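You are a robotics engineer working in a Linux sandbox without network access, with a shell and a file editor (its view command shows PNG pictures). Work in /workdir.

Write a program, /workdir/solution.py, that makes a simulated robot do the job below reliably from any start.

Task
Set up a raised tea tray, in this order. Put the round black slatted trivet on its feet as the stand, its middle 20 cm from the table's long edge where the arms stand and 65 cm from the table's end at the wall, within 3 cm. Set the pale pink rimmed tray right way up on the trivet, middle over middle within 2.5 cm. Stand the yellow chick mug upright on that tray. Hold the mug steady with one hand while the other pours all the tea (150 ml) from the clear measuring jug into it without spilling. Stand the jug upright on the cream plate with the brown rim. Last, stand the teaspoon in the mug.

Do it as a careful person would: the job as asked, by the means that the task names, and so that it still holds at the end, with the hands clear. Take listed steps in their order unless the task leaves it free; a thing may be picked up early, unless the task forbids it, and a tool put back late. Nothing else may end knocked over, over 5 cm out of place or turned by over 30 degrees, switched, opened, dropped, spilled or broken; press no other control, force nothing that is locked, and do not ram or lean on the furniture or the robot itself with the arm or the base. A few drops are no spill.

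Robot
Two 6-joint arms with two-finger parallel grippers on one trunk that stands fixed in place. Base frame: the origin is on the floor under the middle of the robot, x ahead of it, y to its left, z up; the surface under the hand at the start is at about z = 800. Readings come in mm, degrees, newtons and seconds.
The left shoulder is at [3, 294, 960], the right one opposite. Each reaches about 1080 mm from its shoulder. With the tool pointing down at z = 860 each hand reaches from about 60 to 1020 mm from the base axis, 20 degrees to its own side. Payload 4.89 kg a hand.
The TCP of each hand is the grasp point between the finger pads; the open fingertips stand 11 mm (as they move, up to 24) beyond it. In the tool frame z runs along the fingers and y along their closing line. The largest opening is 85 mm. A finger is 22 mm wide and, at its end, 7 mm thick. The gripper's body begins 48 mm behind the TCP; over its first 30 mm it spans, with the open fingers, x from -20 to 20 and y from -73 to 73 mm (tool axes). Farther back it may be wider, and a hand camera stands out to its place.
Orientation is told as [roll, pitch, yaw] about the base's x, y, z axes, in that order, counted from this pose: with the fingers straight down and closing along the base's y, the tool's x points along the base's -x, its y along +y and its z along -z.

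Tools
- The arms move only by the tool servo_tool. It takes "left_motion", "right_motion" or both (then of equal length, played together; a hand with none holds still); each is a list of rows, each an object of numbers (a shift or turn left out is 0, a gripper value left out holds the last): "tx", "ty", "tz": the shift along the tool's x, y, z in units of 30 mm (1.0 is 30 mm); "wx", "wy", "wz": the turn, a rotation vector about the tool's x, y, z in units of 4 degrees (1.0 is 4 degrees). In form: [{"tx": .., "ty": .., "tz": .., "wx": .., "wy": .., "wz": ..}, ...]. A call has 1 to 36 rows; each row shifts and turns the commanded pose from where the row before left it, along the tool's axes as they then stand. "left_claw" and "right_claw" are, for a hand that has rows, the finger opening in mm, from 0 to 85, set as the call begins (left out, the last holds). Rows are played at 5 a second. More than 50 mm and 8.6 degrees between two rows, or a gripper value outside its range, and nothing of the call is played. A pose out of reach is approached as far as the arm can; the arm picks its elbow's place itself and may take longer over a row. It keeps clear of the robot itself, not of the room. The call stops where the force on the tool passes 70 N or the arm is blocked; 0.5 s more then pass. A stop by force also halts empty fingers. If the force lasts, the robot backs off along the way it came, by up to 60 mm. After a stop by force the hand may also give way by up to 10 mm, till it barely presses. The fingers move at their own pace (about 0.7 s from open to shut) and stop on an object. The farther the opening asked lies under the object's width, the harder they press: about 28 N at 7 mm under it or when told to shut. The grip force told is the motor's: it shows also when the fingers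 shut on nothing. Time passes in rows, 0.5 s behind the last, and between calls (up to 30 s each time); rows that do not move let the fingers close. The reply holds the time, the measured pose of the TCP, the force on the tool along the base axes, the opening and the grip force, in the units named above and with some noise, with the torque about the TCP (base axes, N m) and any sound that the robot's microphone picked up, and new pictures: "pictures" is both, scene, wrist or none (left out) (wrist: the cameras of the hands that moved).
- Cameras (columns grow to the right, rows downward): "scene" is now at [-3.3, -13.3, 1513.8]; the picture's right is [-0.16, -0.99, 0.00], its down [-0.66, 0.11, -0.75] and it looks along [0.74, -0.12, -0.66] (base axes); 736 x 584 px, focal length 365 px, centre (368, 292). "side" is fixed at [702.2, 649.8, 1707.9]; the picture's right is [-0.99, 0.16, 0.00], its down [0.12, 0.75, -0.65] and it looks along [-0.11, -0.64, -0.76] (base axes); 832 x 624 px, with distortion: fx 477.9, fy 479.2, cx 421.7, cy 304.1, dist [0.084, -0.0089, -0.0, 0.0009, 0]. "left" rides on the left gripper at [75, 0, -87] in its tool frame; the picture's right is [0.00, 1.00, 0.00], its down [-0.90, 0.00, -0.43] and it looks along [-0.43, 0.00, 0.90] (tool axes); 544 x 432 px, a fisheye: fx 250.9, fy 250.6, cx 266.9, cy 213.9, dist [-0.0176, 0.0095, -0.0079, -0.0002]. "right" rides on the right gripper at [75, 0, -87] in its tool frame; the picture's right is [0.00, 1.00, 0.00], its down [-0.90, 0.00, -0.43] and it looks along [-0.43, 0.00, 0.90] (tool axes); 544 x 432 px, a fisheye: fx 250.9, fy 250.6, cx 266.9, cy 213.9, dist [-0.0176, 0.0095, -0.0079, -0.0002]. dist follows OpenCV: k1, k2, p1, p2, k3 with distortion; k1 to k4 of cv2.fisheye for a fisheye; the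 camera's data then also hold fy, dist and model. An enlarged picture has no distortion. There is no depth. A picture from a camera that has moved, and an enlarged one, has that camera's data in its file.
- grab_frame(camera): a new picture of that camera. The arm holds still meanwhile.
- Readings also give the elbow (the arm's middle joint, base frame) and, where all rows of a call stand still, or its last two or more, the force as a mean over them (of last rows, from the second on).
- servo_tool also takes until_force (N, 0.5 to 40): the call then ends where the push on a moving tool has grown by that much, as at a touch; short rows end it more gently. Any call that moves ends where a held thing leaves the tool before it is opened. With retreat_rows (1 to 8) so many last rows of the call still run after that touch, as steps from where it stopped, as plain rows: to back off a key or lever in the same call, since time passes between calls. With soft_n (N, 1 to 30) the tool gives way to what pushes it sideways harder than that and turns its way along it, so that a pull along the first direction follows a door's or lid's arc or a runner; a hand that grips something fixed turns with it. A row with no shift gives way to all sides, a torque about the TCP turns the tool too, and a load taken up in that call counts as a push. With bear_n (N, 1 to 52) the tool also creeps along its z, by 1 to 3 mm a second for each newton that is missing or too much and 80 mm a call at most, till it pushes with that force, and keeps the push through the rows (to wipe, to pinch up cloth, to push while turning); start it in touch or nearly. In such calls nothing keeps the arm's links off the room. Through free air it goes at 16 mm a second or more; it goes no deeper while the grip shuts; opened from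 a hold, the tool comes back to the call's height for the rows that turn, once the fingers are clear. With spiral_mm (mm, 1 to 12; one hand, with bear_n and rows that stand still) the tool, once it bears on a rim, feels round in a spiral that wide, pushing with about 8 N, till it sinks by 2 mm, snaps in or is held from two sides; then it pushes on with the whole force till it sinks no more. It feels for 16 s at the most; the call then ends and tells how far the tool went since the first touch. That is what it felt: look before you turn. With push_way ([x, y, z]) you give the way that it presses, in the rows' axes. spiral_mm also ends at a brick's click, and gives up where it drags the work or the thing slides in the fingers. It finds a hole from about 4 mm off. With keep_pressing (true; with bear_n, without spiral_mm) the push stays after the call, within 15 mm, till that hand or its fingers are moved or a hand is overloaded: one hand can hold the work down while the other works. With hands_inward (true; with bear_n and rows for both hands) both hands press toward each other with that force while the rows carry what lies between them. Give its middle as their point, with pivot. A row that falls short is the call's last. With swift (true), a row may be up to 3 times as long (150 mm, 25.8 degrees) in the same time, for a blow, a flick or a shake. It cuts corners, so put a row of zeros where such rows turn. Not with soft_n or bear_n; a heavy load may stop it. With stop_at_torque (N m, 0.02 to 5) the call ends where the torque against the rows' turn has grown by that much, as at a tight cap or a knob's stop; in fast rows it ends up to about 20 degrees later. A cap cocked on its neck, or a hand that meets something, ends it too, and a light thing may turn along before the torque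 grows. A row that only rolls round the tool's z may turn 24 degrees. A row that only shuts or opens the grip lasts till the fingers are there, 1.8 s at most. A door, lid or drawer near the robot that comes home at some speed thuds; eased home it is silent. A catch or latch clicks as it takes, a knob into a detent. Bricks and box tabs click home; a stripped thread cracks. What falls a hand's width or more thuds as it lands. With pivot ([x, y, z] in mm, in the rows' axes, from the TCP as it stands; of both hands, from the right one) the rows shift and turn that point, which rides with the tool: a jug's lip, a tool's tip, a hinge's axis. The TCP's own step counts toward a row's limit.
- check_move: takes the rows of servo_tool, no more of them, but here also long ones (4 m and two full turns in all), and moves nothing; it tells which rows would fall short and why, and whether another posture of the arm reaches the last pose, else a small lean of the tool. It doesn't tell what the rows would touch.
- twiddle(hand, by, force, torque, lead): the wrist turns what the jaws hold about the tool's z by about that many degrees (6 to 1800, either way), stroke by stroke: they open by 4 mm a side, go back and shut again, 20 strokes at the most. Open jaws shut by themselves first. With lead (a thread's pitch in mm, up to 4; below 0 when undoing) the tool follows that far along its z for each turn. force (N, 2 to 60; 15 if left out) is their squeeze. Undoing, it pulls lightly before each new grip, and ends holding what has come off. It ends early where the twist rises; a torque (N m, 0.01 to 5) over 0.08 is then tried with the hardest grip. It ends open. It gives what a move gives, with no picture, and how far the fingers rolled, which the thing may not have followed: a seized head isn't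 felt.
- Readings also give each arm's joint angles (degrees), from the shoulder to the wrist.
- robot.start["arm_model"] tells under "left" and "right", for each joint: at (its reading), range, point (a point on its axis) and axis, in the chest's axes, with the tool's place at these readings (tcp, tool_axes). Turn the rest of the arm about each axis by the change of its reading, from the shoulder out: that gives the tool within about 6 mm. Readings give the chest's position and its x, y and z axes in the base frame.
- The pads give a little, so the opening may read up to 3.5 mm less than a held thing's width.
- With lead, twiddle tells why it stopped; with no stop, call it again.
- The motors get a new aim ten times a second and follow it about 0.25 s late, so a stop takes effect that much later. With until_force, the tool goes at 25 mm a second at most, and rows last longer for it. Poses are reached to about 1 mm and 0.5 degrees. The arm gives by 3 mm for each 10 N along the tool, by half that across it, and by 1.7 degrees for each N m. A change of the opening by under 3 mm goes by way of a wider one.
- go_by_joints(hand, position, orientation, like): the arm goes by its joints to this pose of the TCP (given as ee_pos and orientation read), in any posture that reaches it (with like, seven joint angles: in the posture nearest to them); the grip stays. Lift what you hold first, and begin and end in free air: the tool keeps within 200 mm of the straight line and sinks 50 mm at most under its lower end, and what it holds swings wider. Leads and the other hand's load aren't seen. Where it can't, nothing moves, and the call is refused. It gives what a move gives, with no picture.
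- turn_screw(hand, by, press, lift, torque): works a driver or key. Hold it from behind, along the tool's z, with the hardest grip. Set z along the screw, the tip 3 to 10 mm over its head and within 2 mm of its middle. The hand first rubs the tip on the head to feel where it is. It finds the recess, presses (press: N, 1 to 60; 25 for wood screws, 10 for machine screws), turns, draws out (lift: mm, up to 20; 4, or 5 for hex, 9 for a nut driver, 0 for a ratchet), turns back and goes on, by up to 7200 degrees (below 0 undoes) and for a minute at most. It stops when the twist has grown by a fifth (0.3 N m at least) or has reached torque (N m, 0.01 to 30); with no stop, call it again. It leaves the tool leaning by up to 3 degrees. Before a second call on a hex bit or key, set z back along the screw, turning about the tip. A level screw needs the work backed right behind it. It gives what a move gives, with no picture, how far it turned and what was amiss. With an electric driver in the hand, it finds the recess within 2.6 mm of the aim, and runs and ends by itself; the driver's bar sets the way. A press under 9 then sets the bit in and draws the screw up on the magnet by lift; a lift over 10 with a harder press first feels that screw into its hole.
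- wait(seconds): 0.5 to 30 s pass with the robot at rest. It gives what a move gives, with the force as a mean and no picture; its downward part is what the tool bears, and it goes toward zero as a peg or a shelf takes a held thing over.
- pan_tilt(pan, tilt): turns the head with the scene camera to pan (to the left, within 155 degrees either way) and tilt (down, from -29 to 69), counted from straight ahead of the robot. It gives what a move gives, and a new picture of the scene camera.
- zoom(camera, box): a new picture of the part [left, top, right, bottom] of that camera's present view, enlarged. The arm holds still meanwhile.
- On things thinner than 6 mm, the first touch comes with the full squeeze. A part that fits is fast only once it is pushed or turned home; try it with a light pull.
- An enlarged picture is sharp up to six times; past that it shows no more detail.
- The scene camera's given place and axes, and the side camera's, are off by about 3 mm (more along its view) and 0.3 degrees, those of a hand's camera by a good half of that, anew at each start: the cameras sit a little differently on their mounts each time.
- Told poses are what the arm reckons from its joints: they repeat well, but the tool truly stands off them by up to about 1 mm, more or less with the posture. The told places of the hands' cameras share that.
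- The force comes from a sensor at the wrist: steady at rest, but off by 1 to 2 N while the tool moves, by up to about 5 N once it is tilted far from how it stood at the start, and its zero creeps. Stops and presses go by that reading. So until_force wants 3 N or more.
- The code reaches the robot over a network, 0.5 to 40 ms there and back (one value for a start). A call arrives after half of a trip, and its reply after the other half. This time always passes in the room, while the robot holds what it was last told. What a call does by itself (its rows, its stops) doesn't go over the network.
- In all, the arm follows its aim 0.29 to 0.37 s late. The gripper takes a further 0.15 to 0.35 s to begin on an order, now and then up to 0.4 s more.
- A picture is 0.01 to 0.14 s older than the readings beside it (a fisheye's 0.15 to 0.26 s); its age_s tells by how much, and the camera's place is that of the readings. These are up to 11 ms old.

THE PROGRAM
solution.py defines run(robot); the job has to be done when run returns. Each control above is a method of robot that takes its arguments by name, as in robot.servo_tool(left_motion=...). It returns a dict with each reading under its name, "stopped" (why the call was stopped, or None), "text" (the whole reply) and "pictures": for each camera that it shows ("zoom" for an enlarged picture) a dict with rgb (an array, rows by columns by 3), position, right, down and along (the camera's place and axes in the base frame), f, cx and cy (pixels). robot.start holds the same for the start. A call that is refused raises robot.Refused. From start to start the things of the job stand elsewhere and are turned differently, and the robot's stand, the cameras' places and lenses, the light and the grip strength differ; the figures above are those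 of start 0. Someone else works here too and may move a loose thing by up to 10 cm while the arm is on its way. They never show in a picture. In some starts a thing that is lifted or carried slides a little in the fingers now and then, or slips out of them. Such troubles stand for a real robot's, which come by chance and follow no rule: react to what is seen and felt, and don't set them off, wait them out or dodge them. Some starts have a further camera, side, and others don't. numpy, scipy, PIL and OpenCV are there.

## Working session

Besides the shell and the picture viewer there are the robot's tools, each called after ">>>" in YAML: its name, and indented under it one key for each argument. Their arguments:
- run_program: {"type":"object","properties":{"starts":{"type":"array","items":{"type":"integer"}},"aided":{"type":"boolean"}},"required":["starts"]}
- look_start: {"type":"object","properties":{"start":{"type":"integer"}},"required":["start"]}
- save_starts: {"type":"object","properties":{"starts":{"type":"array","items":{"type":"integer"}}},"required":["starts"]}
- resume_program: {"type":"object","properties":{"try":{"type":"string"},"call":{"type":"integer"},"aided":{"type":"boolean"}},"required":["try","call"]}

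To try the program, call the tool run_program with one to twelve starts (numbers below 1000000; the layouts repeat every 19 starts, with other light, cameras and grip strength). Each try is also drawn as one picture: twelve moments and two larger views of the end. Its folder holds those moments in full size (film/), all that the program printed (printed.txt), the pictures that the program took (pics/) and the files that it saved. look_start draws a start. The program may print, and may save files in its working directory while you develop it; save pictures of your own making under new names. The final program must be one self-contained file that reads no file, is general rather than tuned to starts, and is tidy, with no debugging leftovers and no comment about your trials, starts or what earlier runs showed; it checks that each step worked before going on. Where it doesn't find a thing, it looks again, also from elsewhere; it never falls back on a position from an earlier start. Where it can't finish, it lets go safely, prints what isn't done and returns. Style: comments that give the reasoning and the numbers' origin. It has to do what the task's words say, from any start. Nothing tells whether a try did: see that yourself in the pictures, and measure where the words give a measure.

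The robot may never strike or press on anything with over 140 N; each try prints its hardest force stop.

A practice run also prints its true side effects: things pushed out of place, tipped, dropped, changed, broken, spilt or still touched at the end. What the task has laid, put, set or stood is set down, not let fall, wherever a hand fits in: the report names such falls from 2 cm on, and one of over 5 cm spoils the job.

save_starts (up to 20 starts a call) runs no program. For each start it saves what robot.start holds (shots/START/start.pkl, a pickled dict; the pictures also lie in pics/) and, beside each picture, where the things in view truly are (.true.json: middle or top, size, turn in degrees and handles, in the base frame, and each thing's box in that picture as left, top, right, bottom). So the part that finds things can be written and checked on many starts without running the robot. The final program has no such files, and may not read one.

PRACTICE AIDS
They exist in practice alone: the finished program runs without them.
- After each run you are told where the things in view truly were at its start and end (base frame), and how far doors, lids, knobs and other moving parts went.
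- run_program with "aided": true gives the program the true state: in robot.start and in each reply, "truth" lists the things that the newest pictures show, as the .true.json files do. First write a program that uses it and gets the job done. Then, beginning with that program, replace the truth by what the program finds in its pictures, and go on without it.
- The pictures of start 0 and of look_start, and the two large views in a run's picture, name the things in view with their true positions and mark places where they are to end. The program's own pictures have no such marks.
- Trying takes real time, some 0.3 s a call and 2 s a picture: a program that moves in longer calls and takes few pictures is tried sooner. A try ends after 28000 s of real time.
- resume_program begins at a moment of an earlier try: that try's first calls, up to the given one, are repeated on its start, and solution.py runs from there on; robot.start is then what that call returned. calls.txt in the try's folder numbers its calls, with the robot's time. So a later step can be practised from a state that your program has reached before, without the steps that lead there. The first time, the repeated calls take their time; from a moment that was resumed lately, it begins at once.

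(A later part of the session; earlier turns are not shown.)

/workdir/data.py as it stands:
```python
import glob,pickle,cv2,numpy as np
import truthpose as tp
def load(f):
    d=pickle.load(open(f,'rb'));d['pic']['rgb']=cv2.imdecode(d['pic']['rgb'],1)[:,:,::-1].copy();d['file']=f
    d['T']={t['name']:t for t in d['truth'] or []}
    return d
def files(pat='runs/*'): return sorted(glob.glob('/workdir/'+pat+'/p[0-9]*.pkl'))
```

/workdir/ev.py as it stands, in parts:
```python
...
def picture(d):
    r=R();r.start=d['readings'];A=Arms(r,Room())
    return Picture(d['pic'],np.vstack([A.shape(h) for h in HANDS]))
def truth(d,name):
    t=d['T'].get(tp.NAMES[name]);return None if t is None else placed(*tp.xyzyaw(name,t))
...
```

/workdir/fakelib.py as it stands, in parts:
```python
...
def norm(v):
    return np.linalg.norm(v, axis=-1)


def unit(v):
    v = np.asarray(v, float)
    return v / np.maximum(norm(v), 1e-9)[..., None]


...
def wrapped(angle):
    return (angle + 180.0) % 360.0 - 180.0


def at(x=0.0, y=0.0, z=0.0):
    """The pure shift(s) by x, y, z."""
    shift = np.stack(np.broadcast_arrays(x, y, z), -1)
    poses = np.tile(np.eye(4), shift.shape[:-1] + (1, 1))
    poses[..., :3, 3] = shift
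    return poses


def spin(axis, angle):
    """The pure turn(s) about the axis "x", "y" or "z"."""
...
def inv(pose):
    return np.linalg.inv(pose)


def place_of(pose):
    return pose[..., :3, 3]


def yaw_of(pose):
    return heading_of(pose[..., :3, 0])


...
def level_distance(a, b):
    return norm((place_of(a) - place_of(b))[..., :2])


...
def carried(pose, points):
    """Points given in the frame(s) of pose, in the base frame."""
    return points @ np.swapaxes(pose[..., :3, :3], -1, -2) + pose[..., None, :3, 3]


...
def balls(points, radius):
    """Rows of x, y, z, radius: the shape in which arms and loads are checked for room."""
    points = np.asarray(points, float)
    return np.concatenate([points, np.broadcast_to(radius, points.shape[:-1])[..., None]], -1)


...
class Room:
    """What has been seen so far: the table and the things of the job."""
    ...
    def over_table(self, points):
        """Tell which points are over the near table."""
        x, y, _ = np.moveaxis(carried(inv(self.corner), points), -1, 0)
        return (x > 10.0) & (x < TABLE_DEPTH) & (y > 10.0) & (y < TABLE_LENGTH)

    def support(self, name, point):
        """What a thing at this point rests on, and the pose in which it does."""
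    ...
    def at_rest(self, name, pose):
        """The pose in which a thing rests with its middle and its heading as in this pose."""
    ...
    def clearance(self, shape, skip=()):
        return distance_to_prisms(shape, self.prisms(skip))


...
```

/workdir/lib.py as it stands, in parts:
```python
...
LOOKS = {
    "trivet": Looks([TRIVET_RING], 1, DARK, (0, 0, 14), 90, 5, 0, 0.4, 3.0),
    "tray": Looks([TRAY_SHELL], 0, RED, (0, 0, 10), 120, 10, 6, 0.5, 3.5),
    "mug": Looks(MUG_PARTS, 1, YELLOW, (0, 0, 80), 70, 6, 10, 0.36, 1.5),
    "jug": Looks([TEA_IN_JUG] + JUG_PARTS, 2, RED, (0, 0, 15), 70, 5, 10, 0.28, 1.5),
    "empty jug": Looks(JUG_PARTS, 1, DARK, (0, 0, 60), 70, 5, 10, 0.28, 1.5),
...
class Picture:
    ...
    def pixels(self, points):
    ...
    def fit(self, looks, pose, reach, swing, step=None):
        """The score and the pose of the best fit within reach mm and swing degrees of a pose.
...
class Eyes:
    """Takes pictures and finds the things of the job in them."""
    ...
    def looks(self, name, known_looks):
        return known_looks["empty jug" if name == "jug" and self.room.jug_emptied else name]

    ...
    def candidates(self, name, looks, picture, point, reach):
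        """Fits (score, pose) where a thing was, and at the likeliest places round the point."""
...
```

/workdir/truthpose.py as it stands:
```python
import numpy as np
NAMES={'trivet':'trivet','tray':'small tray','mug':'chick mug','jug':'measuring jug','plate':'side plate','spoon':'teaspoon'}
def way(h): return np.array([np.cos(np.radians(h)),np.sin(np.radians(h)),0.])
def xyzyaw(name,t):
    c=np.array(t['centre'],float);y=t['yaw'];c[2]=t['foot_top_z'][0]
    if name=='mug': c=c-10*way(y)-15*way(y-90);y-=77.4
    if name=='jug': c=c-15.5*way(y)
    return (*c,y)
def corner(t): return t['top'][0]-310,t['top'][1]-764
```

```bash
cd /workdir; cat > newloc.py <<'E'
from ev import *
def plaus(self,name,picture,point,r=16.0,flat=()):
    sight = balls(point + np.outer(np.arange(0, 200, 15), unit(picture.eye - point)), r)
    skip = (name, "table", self.room.support(name, point)[0],*flat)
    return self.room.over_table(point[None])[0] and self.room.clearance(sight, skip) > 0
def variants(E,P,point,reach):
    room=E.room;looks=LOOKS['spoon'];out=[]
    Eyes.plausible=plaus
    fits=E.candidates('spoon',looks,P,point,reach)
    out.append([P.fit(looks,room.at_rest('spoon',max(fits,key=first)[1]),9,6)] if fits else [])
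    new=[P.fit(looks,room.at_rest('spoon',p@spin('z',t)),24,12) for _,p in fits for t in (0,180)]
    ok=lambda fits,**k:[(s,p) for s,p in fits if plaus(E,'spoon',P,place_of(p@at(*looks.blob)),**k)]
    out.append(ok(new,flat=('trivet','tray')))
    Eyes.plausible=lambda s,n,p,pt:plaus(s,n,p,pt,flat=('trivet','tray'))
    fits=E.candidates('spoon',looks,P,point,reach)
    new=[P.fit(looks,room.at_rest('spoon',p@spin('z',t)),24,12) for _,p in fits for t in (0,180)]
    out.append(ok(new,flat=('trivet','tray')))
    new=[P.fit(looks,room.at_rest('spoon',max(fits,key=first)[1]@spin('z',t)),24,12) for t in (0,180)] if fits else []
    out.append(ok(new,flat=('trivet','tray')))
    return out
E
cat > t55.py <<'E'
import pickle,glob,sys
from newloc import *
import data
tot=np.zeros((4,3),int)
for run in sorted(glob.glob('runs/035_*')):
    seen={}
    for f in sorted(glob.glob(run+'/p*.pkl')):
        d=pickle.load(open(f,'rb'))
        if d['note'][0]!='spoon' or 'look_down' not in d['where'] or 'spoon' not in d['where'].split('>')[0]: continue
        t=[t for t in d['truth'] if t['name']=='teaspoon']
        if not t: continue
        t=t[0];c=np.array(t['centre'],float)
        if norm(c[:2]-place_of(d['state']['things']['tray'])[:2])>215 or t['foot_top_z'][1]>890: continue
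        d=data.load(f);P=picture(d)
        u,v=P.pixels(c[None]);
        if not(130<u[0]<410 and 60<v[0]<290): continue
        key=tuple(c)
        seen[key]=seen.get(key,0)+1
        if seen[key]>3: continue
        room=Room();room.corner=d['state']['corner'];room.things.update(d['state']['things']);room.jug_emptied=True
        room.things.pop('spoon',None)
        E=Eyes(None,None,room)
        txt=f"{f[9:]:26s} {np.round(c-place_of(room.things['tray']))} tilt {t['tilt']}"
        for mode,fits in enumerate(variants(E,P,np.r_[c[:2],800.],220.)):
            r=max(fits,key=first,default=(0,np.eye(4)))
            m=carried(r[1],np.array([[0,0,7.]]))[0]
            e=norm((m-c)[:2]);txt+=f" | {r[0]:.2f} {e:3.0f} {wrapped(yaw_of(r[1])-t['yaw']):4.0f}"
            tot[mode,0 if r[0]<.38 else 1 if e<40 else 2]+=1
        print(txt,flush=True)
print(tot)
E
cat > t56.py <<'E'
import pickle,glob,sys
from newloc import *
import data
fs=[f for b in ('028','029','030','031') for f in sorted(glob.glob(f'runs/{b}_*/p*.pkl'))]
n=0
for f in fs[int(sys.argv[1])::2]:
    d=pickle.load(open(f,'rb'))
    if not('look_down' in d['where'] or 'search' in d['where']) or d['state']['corner'] is None or d['cam']=='scene' or not d['truth'] or len(d['state']['things'])<5: continue
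    if not d['state']['emptied']: continue
    d=data.load(f);P=picture(d)
    room=Room();room.corner=d['state']['corner'];room.things.update(d['state']['things']);room.jug_emptied=d['state']['emptied']
    room.things.pop('spoon',None)
    T=truth(d,'spoon')
    ray=P.axes[2]-0.17*P.axes[1];point=P.eye+ray*(800-P.eye[2])/ray[2]
    E=Eyes(None,None,room)
    V=variants(E,P,point,450. if d['cam']=='zoom' else 220.)
    far=lambda fits:max(((s,p) for s,p in fits if T is None or level_distance(p,T)>80),key=first,default=(0,np.eye(4)))
    near=lambda fits:max(((s,p) for s,p in fits if T is not None and level_distance(p,T)<=80),key=first,default=(0,np.eye(4)))
    print(f[5:],d['cam'],*['%.2f'%far(v)[0] for v in V],'true',*['%.2f'%near(v)[0] for v in V],np.round(place_of(inv(room.corner)@far(V[2])[1])).tolist(),flush=True)
E
(timeout 570 python t55.py > f1.txt &  timeout 570 python t56.py 1 > o2.txt; wait); cat f1.txt; cat o2.txt | awk '{for(i=3;i<=11;i++)c[i]+=($i>=0.38&&i!=7)}END{print NR; for(i=3;i<=11;i++)printf "%d ",c[i]}'; cat o2.txt | sort -k5 -n -r | head -20
```

```text
start0/p173_right.pkl      [ 100. -102.   19.] tilt 11 | 0.28 194  -36 | 0.38   9    5 | 0.38   9    5 | 0.36  24  102
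start0/p182_right.pkl      [ 100. -102.   19.] tilt 11 | 0.40   1    2 | 0.41   2    4 | 0.41   2    4 | 0.38 143  -78
start0/p191_right.pkl      [ 100. -102.   19.] tilt 11 | 0.28  18 -167 | 0.48   3   -2 | 0.48   3   -2 | 0.46   5   -1
start0/p240_left.pkl       [-173.  -47.  -10.] tilt 176 | 0.20 127 -107 | 0.20 127 -107 | 0.38  10    8 | 0.38  10    8
start0/p242_left.pkl       [-173.  -47.  -10.] tilt 176 | 0.31   7    4 | 0.37  12    6 | 0.52  97   90 | 0.49  87   90
start0/p244_left.pkl       [-173.  -47.  -10.] tilt 176 | 0.26  79  175 | 0.36   8   -6 | 0.64  94  -88 | 0.64  94  -88
start1/p180_right.pkl      [ 159. -127.  -11.] tilt 5 | 0.32   0 -175 | 0.66   1    0 | 0.66   1    0 | 0.66   1    0
start1/p182_right.pkl      [ 159. -127.  -11.] tilt 5 | 0.40  19    0 | 0.52   2   -1 | 0.52   2   -1 | 0.44 104 -113
start13/p157_left.pkl      [ 124. -165.  -11.] tilt 18 | 0.74   5    0 | 0.74   5    0 | 0.74   5    0 | 0.74   5    0
start13/p159_left.pkl      [ 124. -165.  -11.] tilt 18 | 0.64   4   -1 | 0.65   4   -1 | 0.65   4   -1 | 0.64   4   -1
start17/p169_right.pkl     [  11. -144.   18.] tilt 31 | 0.45   6    1 | 0.45   6    1 | 0.36 137   11 | 0.36 137   11
start17/p176_right.pkl     [  26. -200.    7.] tilt 24 | 0.50   3   -1 | 0.50   3   -1 | 0.50   3   -1 | 0.50   3   -1
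start17/p183_right.pkl     [  26. -200.    7.] tilt 24 | 0.58   2   -3 | 0.58   2   -3 | 0.58   2   -3 | 0.58   2   -3
start2/p157_right.pkl      [  61. -165.  -11.] tilt 18 | 0.49   1   -1 | 0.49   1   -1 | 0.49   1   -1 | 0.49   1   -1
start2/p159_right.pkl      [  61. -165.  -11.] tilt 18 | 0.38   2   -1 | 0.38   2   -1 | 0.38   2   -1 | 0.38   2   -1
start2/p240_left.pkl       [ -39. -103.   17.] tilt 11 | 0.17 245  120 | 0.19 258  111 | 0.42  45 -151 | 0.42  45 -151
start2/p249_right.pkl      [ -39. -103.   17.] tilt 11 | 0.13 101  -63 | 0.15 323  128 | 0.42  63  -93 | 0.41 150  -73
start2/p251_right.pkl      [ -39. -103.   17.] tilt 11 | 0.12 235 -148 | 0.27 240   22 | 0.38  57 -165 | 0.38  57 -165
start2/p346_right.pkl      [  -1. -107.   10.] tilt 13 | 0.20   3 -176 | 0.47   3    2 | 0.33 111  -77 | 0.33 111  -77
start2/p348_right.pkl      [  -1. -107.   10.] tilt 13 | 0.09  95  -80 | 0.16  81  109 | 0.55   4   -1 | 0.55   4   -1
start3/p158_right.pkl      [  20. -160.   19.] tilt 10 | 0.49   2   -1 | 0.49   1   -0 | 0.49   1   -0 | 0.38 112  169
start3/p167_right.pkl      [  20. -160.   19.] tilt 10 | 0.34  32  169 | 0.59   9   -4 | 0.59   9   -4 | 0.35 115  -10
start3/p176_right.pkl      [  20. -160.   19.] tilt 10 | 0.25   2  176 | 0.52   5    1 | 0.45 132  -13 | 0.40 119  177
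start3/p198_right.pkl      [ -74. -106.   15.] tilt 173 | 0.30 286   28 | 0.35 300   32 | 0.37 214   59 | 0.37 214   59
start3/p207_right.pkl      [ -74. -106.   15.] tilt 173 | 0.35 306   60 | 0.39 320   63 | 0.41  55 -172 | 0.40 175   55
start3/p209_right.pkl      [ -74. -106.   15.] tilt 173 | 0.30  32 -178 | 0.30  32 -178 | 0.43 255   59 | 0.43 255   59
start4/p157_left.pkl       [100. -67.  19.] tilt 10 | 0.37 369  -79 | 0.59   3   -0 | 0.59   3   -0 | 0.37 369  -79
start4/p159_left.pkl       [100. -67.  19.] tilt 10 | 0.37 322  173 | 0.52   7    3 | 0.52   7    3 | 0.37 322  173
start6/p158_left.pkl       [ 90. -24.  19.] tilt 13 | 0.34 244 -133 | 0.34 244 -133 | 0.39  97 -145 | 0.39  97 -145
start6/p167_right.pkl      [ 90. -24.  19.] tilt 13 | 0.20 289  174 | 0.26 286   -6 | 0.38  83 -144 | 0.38  83 -144
start6/p176_left.pkl       [ 90. -24.  19.] tilt 13 | 0.31 179  -75 | 0.31 179  -75 | 0.39 146  -58 | 0.39 146  -58
start7/p173_right.pkl      [ 170. -129.  -11.] tilt 0 | 0.56   3   -1 | 0.56   3   -1 | 0.56   3   -1 | 0.56   3   -1
start7/p175_right.pkl      [ 170. -129.  -11.] tilt 0 | 0.68   4   -0 | 0.68   4   -0 | 0.68   4   -0 | 0.68   4   -0
start7/p214_right.pkl      [ 93. -60.  19.] tilt 13 | 0.52   3    1 | 0.52   3    1 | 0.52   3    1 | 0.52   3    1
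start7/p223_right.pkl      [ 93. -60.  19.] tilt 13 | 0.32  47 -178 | 0.39  32    2 | 0.44  49   40 | 0.44  49   40
start7/p225_right.pkl      [ 93. -60.  19.] tilt 13 | 0.26   6  176 | 0.49   5    2 | 0.49   5    2 | 0.35   4   40
start8/p173_right.pkl      [  97. -149.   19.] tilt 11 | 0.25  21 -171 | 0.40  10    7 | 0.48  79  151 | 0.37  83  -22
start8/p175_right.pkl      [  97. -149.   19.] tilt 11 | 0.33  12 -171 | 0.44  10   -0 | 0.45  75  148 | 0.44  93  156
start9/p206_right.pkl      [ -17. -158.   19.] tilt 10 | 0.35  84  180 | 0.43  17   -3 | 0.43  17   -3 | 0.37 132 -144
start9/p215_right.pkl      [ -17. -158.   19.] tilt 10 | 0.11  13    2 | 0.57   7   -3 | 0.57   7   -3 | 0.57   7   -3
start9/p227_left.pkl       [ -17. -158.   19.] tilt 10 | 0.42   7    3 | 0.38  14    3 | 0.40 115 -148 | 0.40 115 -148
[[28 13  0]
 [14 26  1]
 [ 5 22 14]
 [13 13 15]]
160
3 7 85 72 0 63 64 63 57 030_start178/p162_right.pkl right 0.00 0.21 0.65 0.65 true 0.59 0.59 0.59 0.00 [219.0, 497.0, 26.0]
030_start178/p145_right.pkl right 0.00 0.23 0.62 0.00 true 0.64 0.64 0.64 0.64 [220.0, 505.0, 18.0]
030_start174/p165_right.pkl right 0.19 0.32 0.58 0.58 true 0.00 0.00 0.00 0.00 [165.0, 487.0, 38.0]
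031_start159/p179_right.pkl right 0.00 0.23 0.54 0.00 true 0.67 0.67 0.67 0.67 [217.0, 484.0, 38.0]
031_start182/p176_right.pkl right 0.17 0.34 0.53 0.53 true 0.00 0.00 0.00 0.00 [238.0, 797.0, 0.0]
030_start178/p222_right.pkl right 0.18 0.26 0.53 0.53 true 0.00 0.00 0.00 0.00 [241.0, 793.0, 13.0]
030_start178/p179_right.pkl right 0.19 0.32 0.53 0.53 true 0.00 0.00 0.00 0.00 [236.0, 801.0, 0.0]
030_start160/p182_right.pkl right 0.02 0.27 0.53 0.53 true 0.00 0.00 0.00 0.00 [165.0, 802.0, 0.0]
029_start165/p137_right.pkl right 0.00 0.37 0.53 0.53 true 0.27 0.53 0.00 0.00 [157.0, 803.0, 0.0]
028_start157/p159_right.pkl right 0.00 0.00 0.53 0.53 true 0.00 0.00 0.00 0.00 [176.0, 788.0, 21.0]
028_start152/p150_right.pkl right 0.00 0.37 0.53 0.00 true 0.64 0.64 0.64 0.64 [176.0, 789.0, 21.0]
031_start154/p127_right.pkl right 0.00 0.30 0.52 0.52 true 0.62 0.62 0.62 0.00 [166.0, 784.0, 21.0]
030_start175/p158_right.pkl right 0.11 0.26 0.52 0.52 true 0.00 0.00 0.00 0.00 [171.0, 793.0, 21.0]
029_start166/p184_right.pkl right 0.15 0.39 0.52 0.47 true 0.00 0.00 0.00 0.00 [168.0, 804.0, 0.0]
028_start154/p179_right.pkl right 0.00 0.30 0.52 0.52 true 0.50 0.50 0.50 0.00 [165.0, 790.0, 21.0]
028_start154/p155_right.pkl right 0.00 0.36 0.52 0.52 true 0.54 0.60 0.60 0.00 [165.0, 789.0, 21.0]
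028_start153/p128_right.pkl right 0.31 0.34 0.52 0.52 true 0.00 0.00 0.00 0.00 [170.0, 790.0, 21.0]
028_start150/p138_right.pkl right 0.20 0.37 0.52 0.52 true 0.00 0.00 0.00 0.00 [165.0, 803.0, 0.0]
031_start181/p147_left.pkl left 0.32 0.32 0.51 0.51 true 0.00 0.00 0.00 0.00 [324.0, 699.0, 38.0]
030_start170/p146_right.pkl right 0.16 0.35 0.51 0.51 true 0.00 0.00 0.00 0.00 [167.0, 803.0, 0.0]
```

```bash
cd /workdir; python - <<'E'
s=open('newloc.py').read()
a=s.index("    Eyes.plausible=lambda")
s=s[:a]+'''    out.append(ok(new))
    new=[P.fit(looks,room.at_rest('spoon',p@spin('z',t)),24,12) for _,p in sorted(fits,key=first)[-2:] for t in (0,180)]
    out.append(ok(new,flat=('trivet','tray')))
    return out
'''
open('newloc.py','w').write(s)
E
(timeout 570 python t55.py > f1.txt &  timeout 570 python t56.py 1 > o2.txt; wait); cat f1.txt; cat o2.txt | awk '{for(i=3;i<=11;i++)c[i]+=($i>=0.38&&i!=7)}END{print NR; for(i=3;i<=11;i++)printf "%d ",c[i]}'; cat o2.txt | sort -k4 -n -r | head -12
```

```text
start0/p173_right.pkl      [ 100. -102.   19.] tilt 11 | 0.28 194  -36 | 0.38   9    5 | 0.38   9    5 | 0.38   9    5
start0/p182_right.pkl      [ 100. -102.   19.] tilt 11 | 0.40   1    2 | 0.41   2    4 | 0.41   2    4 | 0.41   2    4
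start0/p191_right.pkl      [ 100. -102.   19.] tilt 11 | 0.28  18 -167 | 0.48   3   -2 | 0.48   3   -2 | 0.48   3   -2
start0/p240_left.pkl       [-173.  -47.  -10.] tilt 176 | 0.20 127 -107 | 0.20 127 -107 | 0.20 127 -107 | 0.20 127 -107
start0/p242_left.pkl       [-173.  -47.  -10.] tilt 176 | 0.31   7    4 | 0.37  12    6 | 0.37  12    6 | 0.37  12    6
start0/p244_left.pkl       [-173.  -47.  -10.] tilt 176 | 0.26  79  175 | 0.36   8   -6 | 0.36   8   -6 | 0.36   8   -6
start1/p180_right.pkl      [ 159. -127.  -11.] tilt 5 | 0.32   0 -175 | 0.66   1    0 | 0.31  14  179 | 0.66   1    0
start1/p182_right.pkl      [ 159. -127.  -11.] tilt 5 | 0.40  19    0 | 0.52   2   -1 | 0.40  19    0 | 0.52   2   -1
start13/p157_left.pkl      [ 124. -165.  -11.] tilt 18 | 0.74   5    0 | 0.74   5    0 | 0.74   5    0 | 0.74   5    0
start13/p159_left.pkl      [ 124. -165.  -11.] tilt 18 | 0.64   4   -1 | 0.65   4   -1 | 0.65   4   -1 | 0.65   4   -1
start17/p169_right.pkl     [  11. -144.   18.] tilt 31 | 0.45   6    1 | 0.45   6    1 | 0.45   6    1 | 0.45   6    1
start17/p176_right.pkl     [  26. -200.    7.] tilt 24 | 0.50   3   -1 | 0.50   3   -1 | 0.50   3   -1 | 0.50   3   -1
start17/p183_right.pkl     [  26. -200.    7.] tilt 24 | 0.58   2   -3 | 0.58   2   -3 | 0.58   2   -3 | 0.58   2   -3
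start2/p157_right.pkl      [  61. -165.  -11.] tilt 18 | 0.49   1   -1 | 0.49   1   -1 | 0.49   1   -1 | 0.49   1   -1
start2/p159_right.pkl      [  61. -165.  -11.] tilt 18 | 0.38   2   -1 | 0.38   2   -1 | 0.38   2   -1 | 0.38   2   -1
start2/p240_left.pkl       [ -39. -103.   17.] tilt 11 | 0.17 245  120 | 0.19 258  111 | 0.19 258  111 | 0.19 258  111
start2/p249_right.pkl      [ -39. -103.   17.] tilt 11 | 0.13 101  -63 | 0.15 323  128 | 0.15 323  128 | 0.15 323  128
start2/p251_right.pkl      [ -39. -103.   17.] tilt 11 | 0.12 235 -148 | 0.27 240   22 | 0.27 240   22 | 0.27 240   22
start2/p346_right.pkl      [  -1. -107.   10.] tilt 13 | 0.20   3 -176 | 0.47   3    2 | 0.47   3    2 | 0.47   3    2
start2/p348_right.pkl      [  -1. -107.   10.] tilt 13 | 0.09  95  -80 | 0.16  81  109 | 0.09  95  -80 | 0.16  81  109
start3/p158_right.pkl      [  20. -160.   19.] tilt 10 | 0.49   2   -1 | 0.49   1   -0 | 0.49   1   -0 | 0.49   2   -1
start3/p167_right.pkl      [  20. -160.   19.] tilt 10 | 0.34  32  169 | 0.59   9   -4 | 0.59   9   -4 | 0.59   9   -4
start3/p176_right.pkl      [  20. -160.   19.] tilt 10 | 0.25   2  176 | 0.52   5    1 | 0.52   5    1 | 0.52   5    1
start3/p198_right.pkl      [ -74. -106.   15.] tilt 173 | 0.30 286   28 | 0.35 300   32 | 0.35 300   32 | 0.35 300   32
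start3/p207_right.pkl      [ -74. -106.   15.] tilt 173 | 0.35 306   60 | 0.39 320   63 | 0.39 320   63 | 0.39 320   63
start3/p209_right.pkl      [ -74. -106.   15.] tilt 173 | 0.30  32 -178 | 0.30  32 -178 | 0.30  32 -178 | 0.30  32 -178
start4/p157_left.pkl       [100. -67.  19.] tilt 10 | 0.37 369  -79 | 0.59   3   -0 | 0.59   3   -0 | 0.59   3   -0
start4/p159_left.pkl       [100. -67.  19.] tilt 10 | 0.37 322  173 | 0.52   7    3 | 0.52   7    3 | 0.52   7    3
start6/p158_left.pkl       [ 90. -24.  19.] tilt 13 | 0.34 244 -133 | 0.34 244 -133 | 0.34 244 -133 | 0.34 244 -133
start6/p167_right.pkl      [ 90. -24.  19.] tilt 13 | 0.20 289  174 | 0.26 286   -6 | 0.26 286   -6 | 0.26 286   -6
start6/p176_left.pkl       [ 90. -24.  19.] tilt 13 | 0.31 179  -75 | 0.31 179  -75 | 0.31 179  -75 | 0.31 179  -75
start7/p173_right.pkl      [ 170. -129.  -11.] tilt 0 | 0.56   3   -1 | 0.56   3   -1 | 0.56   3   -1 | 0.56   3   -1
start7/p175_right.pkl      [ 170. -129.  -11.] tilt 0 | 0.68   4   -0 | 0.68   4   -0 | 0.68   4   -0 | 0.68   4   -0
start7/p214_right.pkl      [ 93. -60.  19.] tilt 13 | 0.52   3    1 | 0.52   3    1 | 0.52   3    1 | 0.52   3    1
start7/p223_right.pkl      [ 93. -60.  19.] tilt 13 | 0.32  47 -178 | 0.39  32    2 | 0.32  47 -178 | 0.39  32    2
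start7/p225_right.pkl      [ 93. -60.  19.] tilt 13 | 0.26   6  176 | 0.49   5    2 | 0.49   5    2 | 0.49   5    2
start8/p173_right.pkl      [  97. -149.   19.] tilt 11 | 0.25  21 -171 | 0.40  10    7 | 0.40  10    7 | 0.40  10    7
start8/p175_right.pkl      [  97. -149.   19.] tilt 11 | 0.33  12 -171 | 0.44  10   -0 | 0.44  10   -0 | 0.44  10   -0
start9/p206_right.pkl      [ -17. -158.   19.] tilt 10 | 0.35  84  180 | 0.43  17   -3 | 0.35  67 -180 | 0.43  17   -3
start9/p215_right.pkl      [ -17. -158.   19.] tilt 10 | 0.11  13    2 | 0.57   7   -3 | 0.39  18    2 | 0.57   7   -3
start9/p227_left.pkl       [ -17. -158.   19.] tilt 10 | 0.42   7    3 | 0.38  14    3 | 0.32  49 -173 | 0.38  14    3
[[28 13  0]
 [14 26  1]
 [17 23  1]
 [14 26  1]]
160
3 7 5 7 0 63 64 64 64 030_start174/p206_right.pkl right 0.40 0.41 0.41 0.41 true 0.00 0.00 0.00 0.00 [201.0, 502.0, 17.0]
030_start176/p116_left.pkl left 0.36 0.39 0.39 0.39 true 0.00 0.00 0.00 0.00 [211.0, 1087.0, 0.0]
029_start166/p184_right.pkl right 0.15 0.39 0.22 0.39 true 0.00 0.00 0.00 0.00 [138.0, 810.0, 24.0]
029_start162/p128_right.pkl right 0.39 0.39 0.39 0.39 true 0.00 0.00 0.00 0.00 [323.0, 502.0, 20.0]
031_start174/p155_left.pkl left 0.35 0.38 0.38 0.38 true 0.00 0.00 0.00 0.00 [495.0, 802.0, 0.0]
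030_start174/p260_zoom.pkl zoom 0.38 0.38 0.38 0.38 true 0.00 0.00 0.00 0.00 [555.0, 85.0, 0.0]
030_start172/p128_right.pkl right 0.19 0.38 0.22 0.38 true 0.00 0.00 0.00 0.00 [136.0, 819.0, 23.0]
031_start136/p148_right.pkl right 0.00 0.37 0.28 0.28 true 0.25 0.29 0.29 0.25 [50.0, 930.0, 0.0]
030_start174/p227_zoom.pkl zoom 0.37 0.37 0.37 0.37 true 0.00 0.00 0.00 0.00 [518.0, 129.0, 0.0]
029_start165/p137_right.pkl right 0.00 0.37 0.28 0.37 true 0.27 0.53 0.53 0.53 [130.0, 492.0, 25.0]
028_start152/p150_right.pkl right 0.00 0.37 0.22 0.00 true 0.64 0.64 0.64 0.64 [144.0, 814.0, 21.0]
028_start150/p138_right.pkl right 0.20 0.37 0.26 0.37 true 0.00 0.00 0.00 0.00 [142.0, 497.0, 30.0]
```

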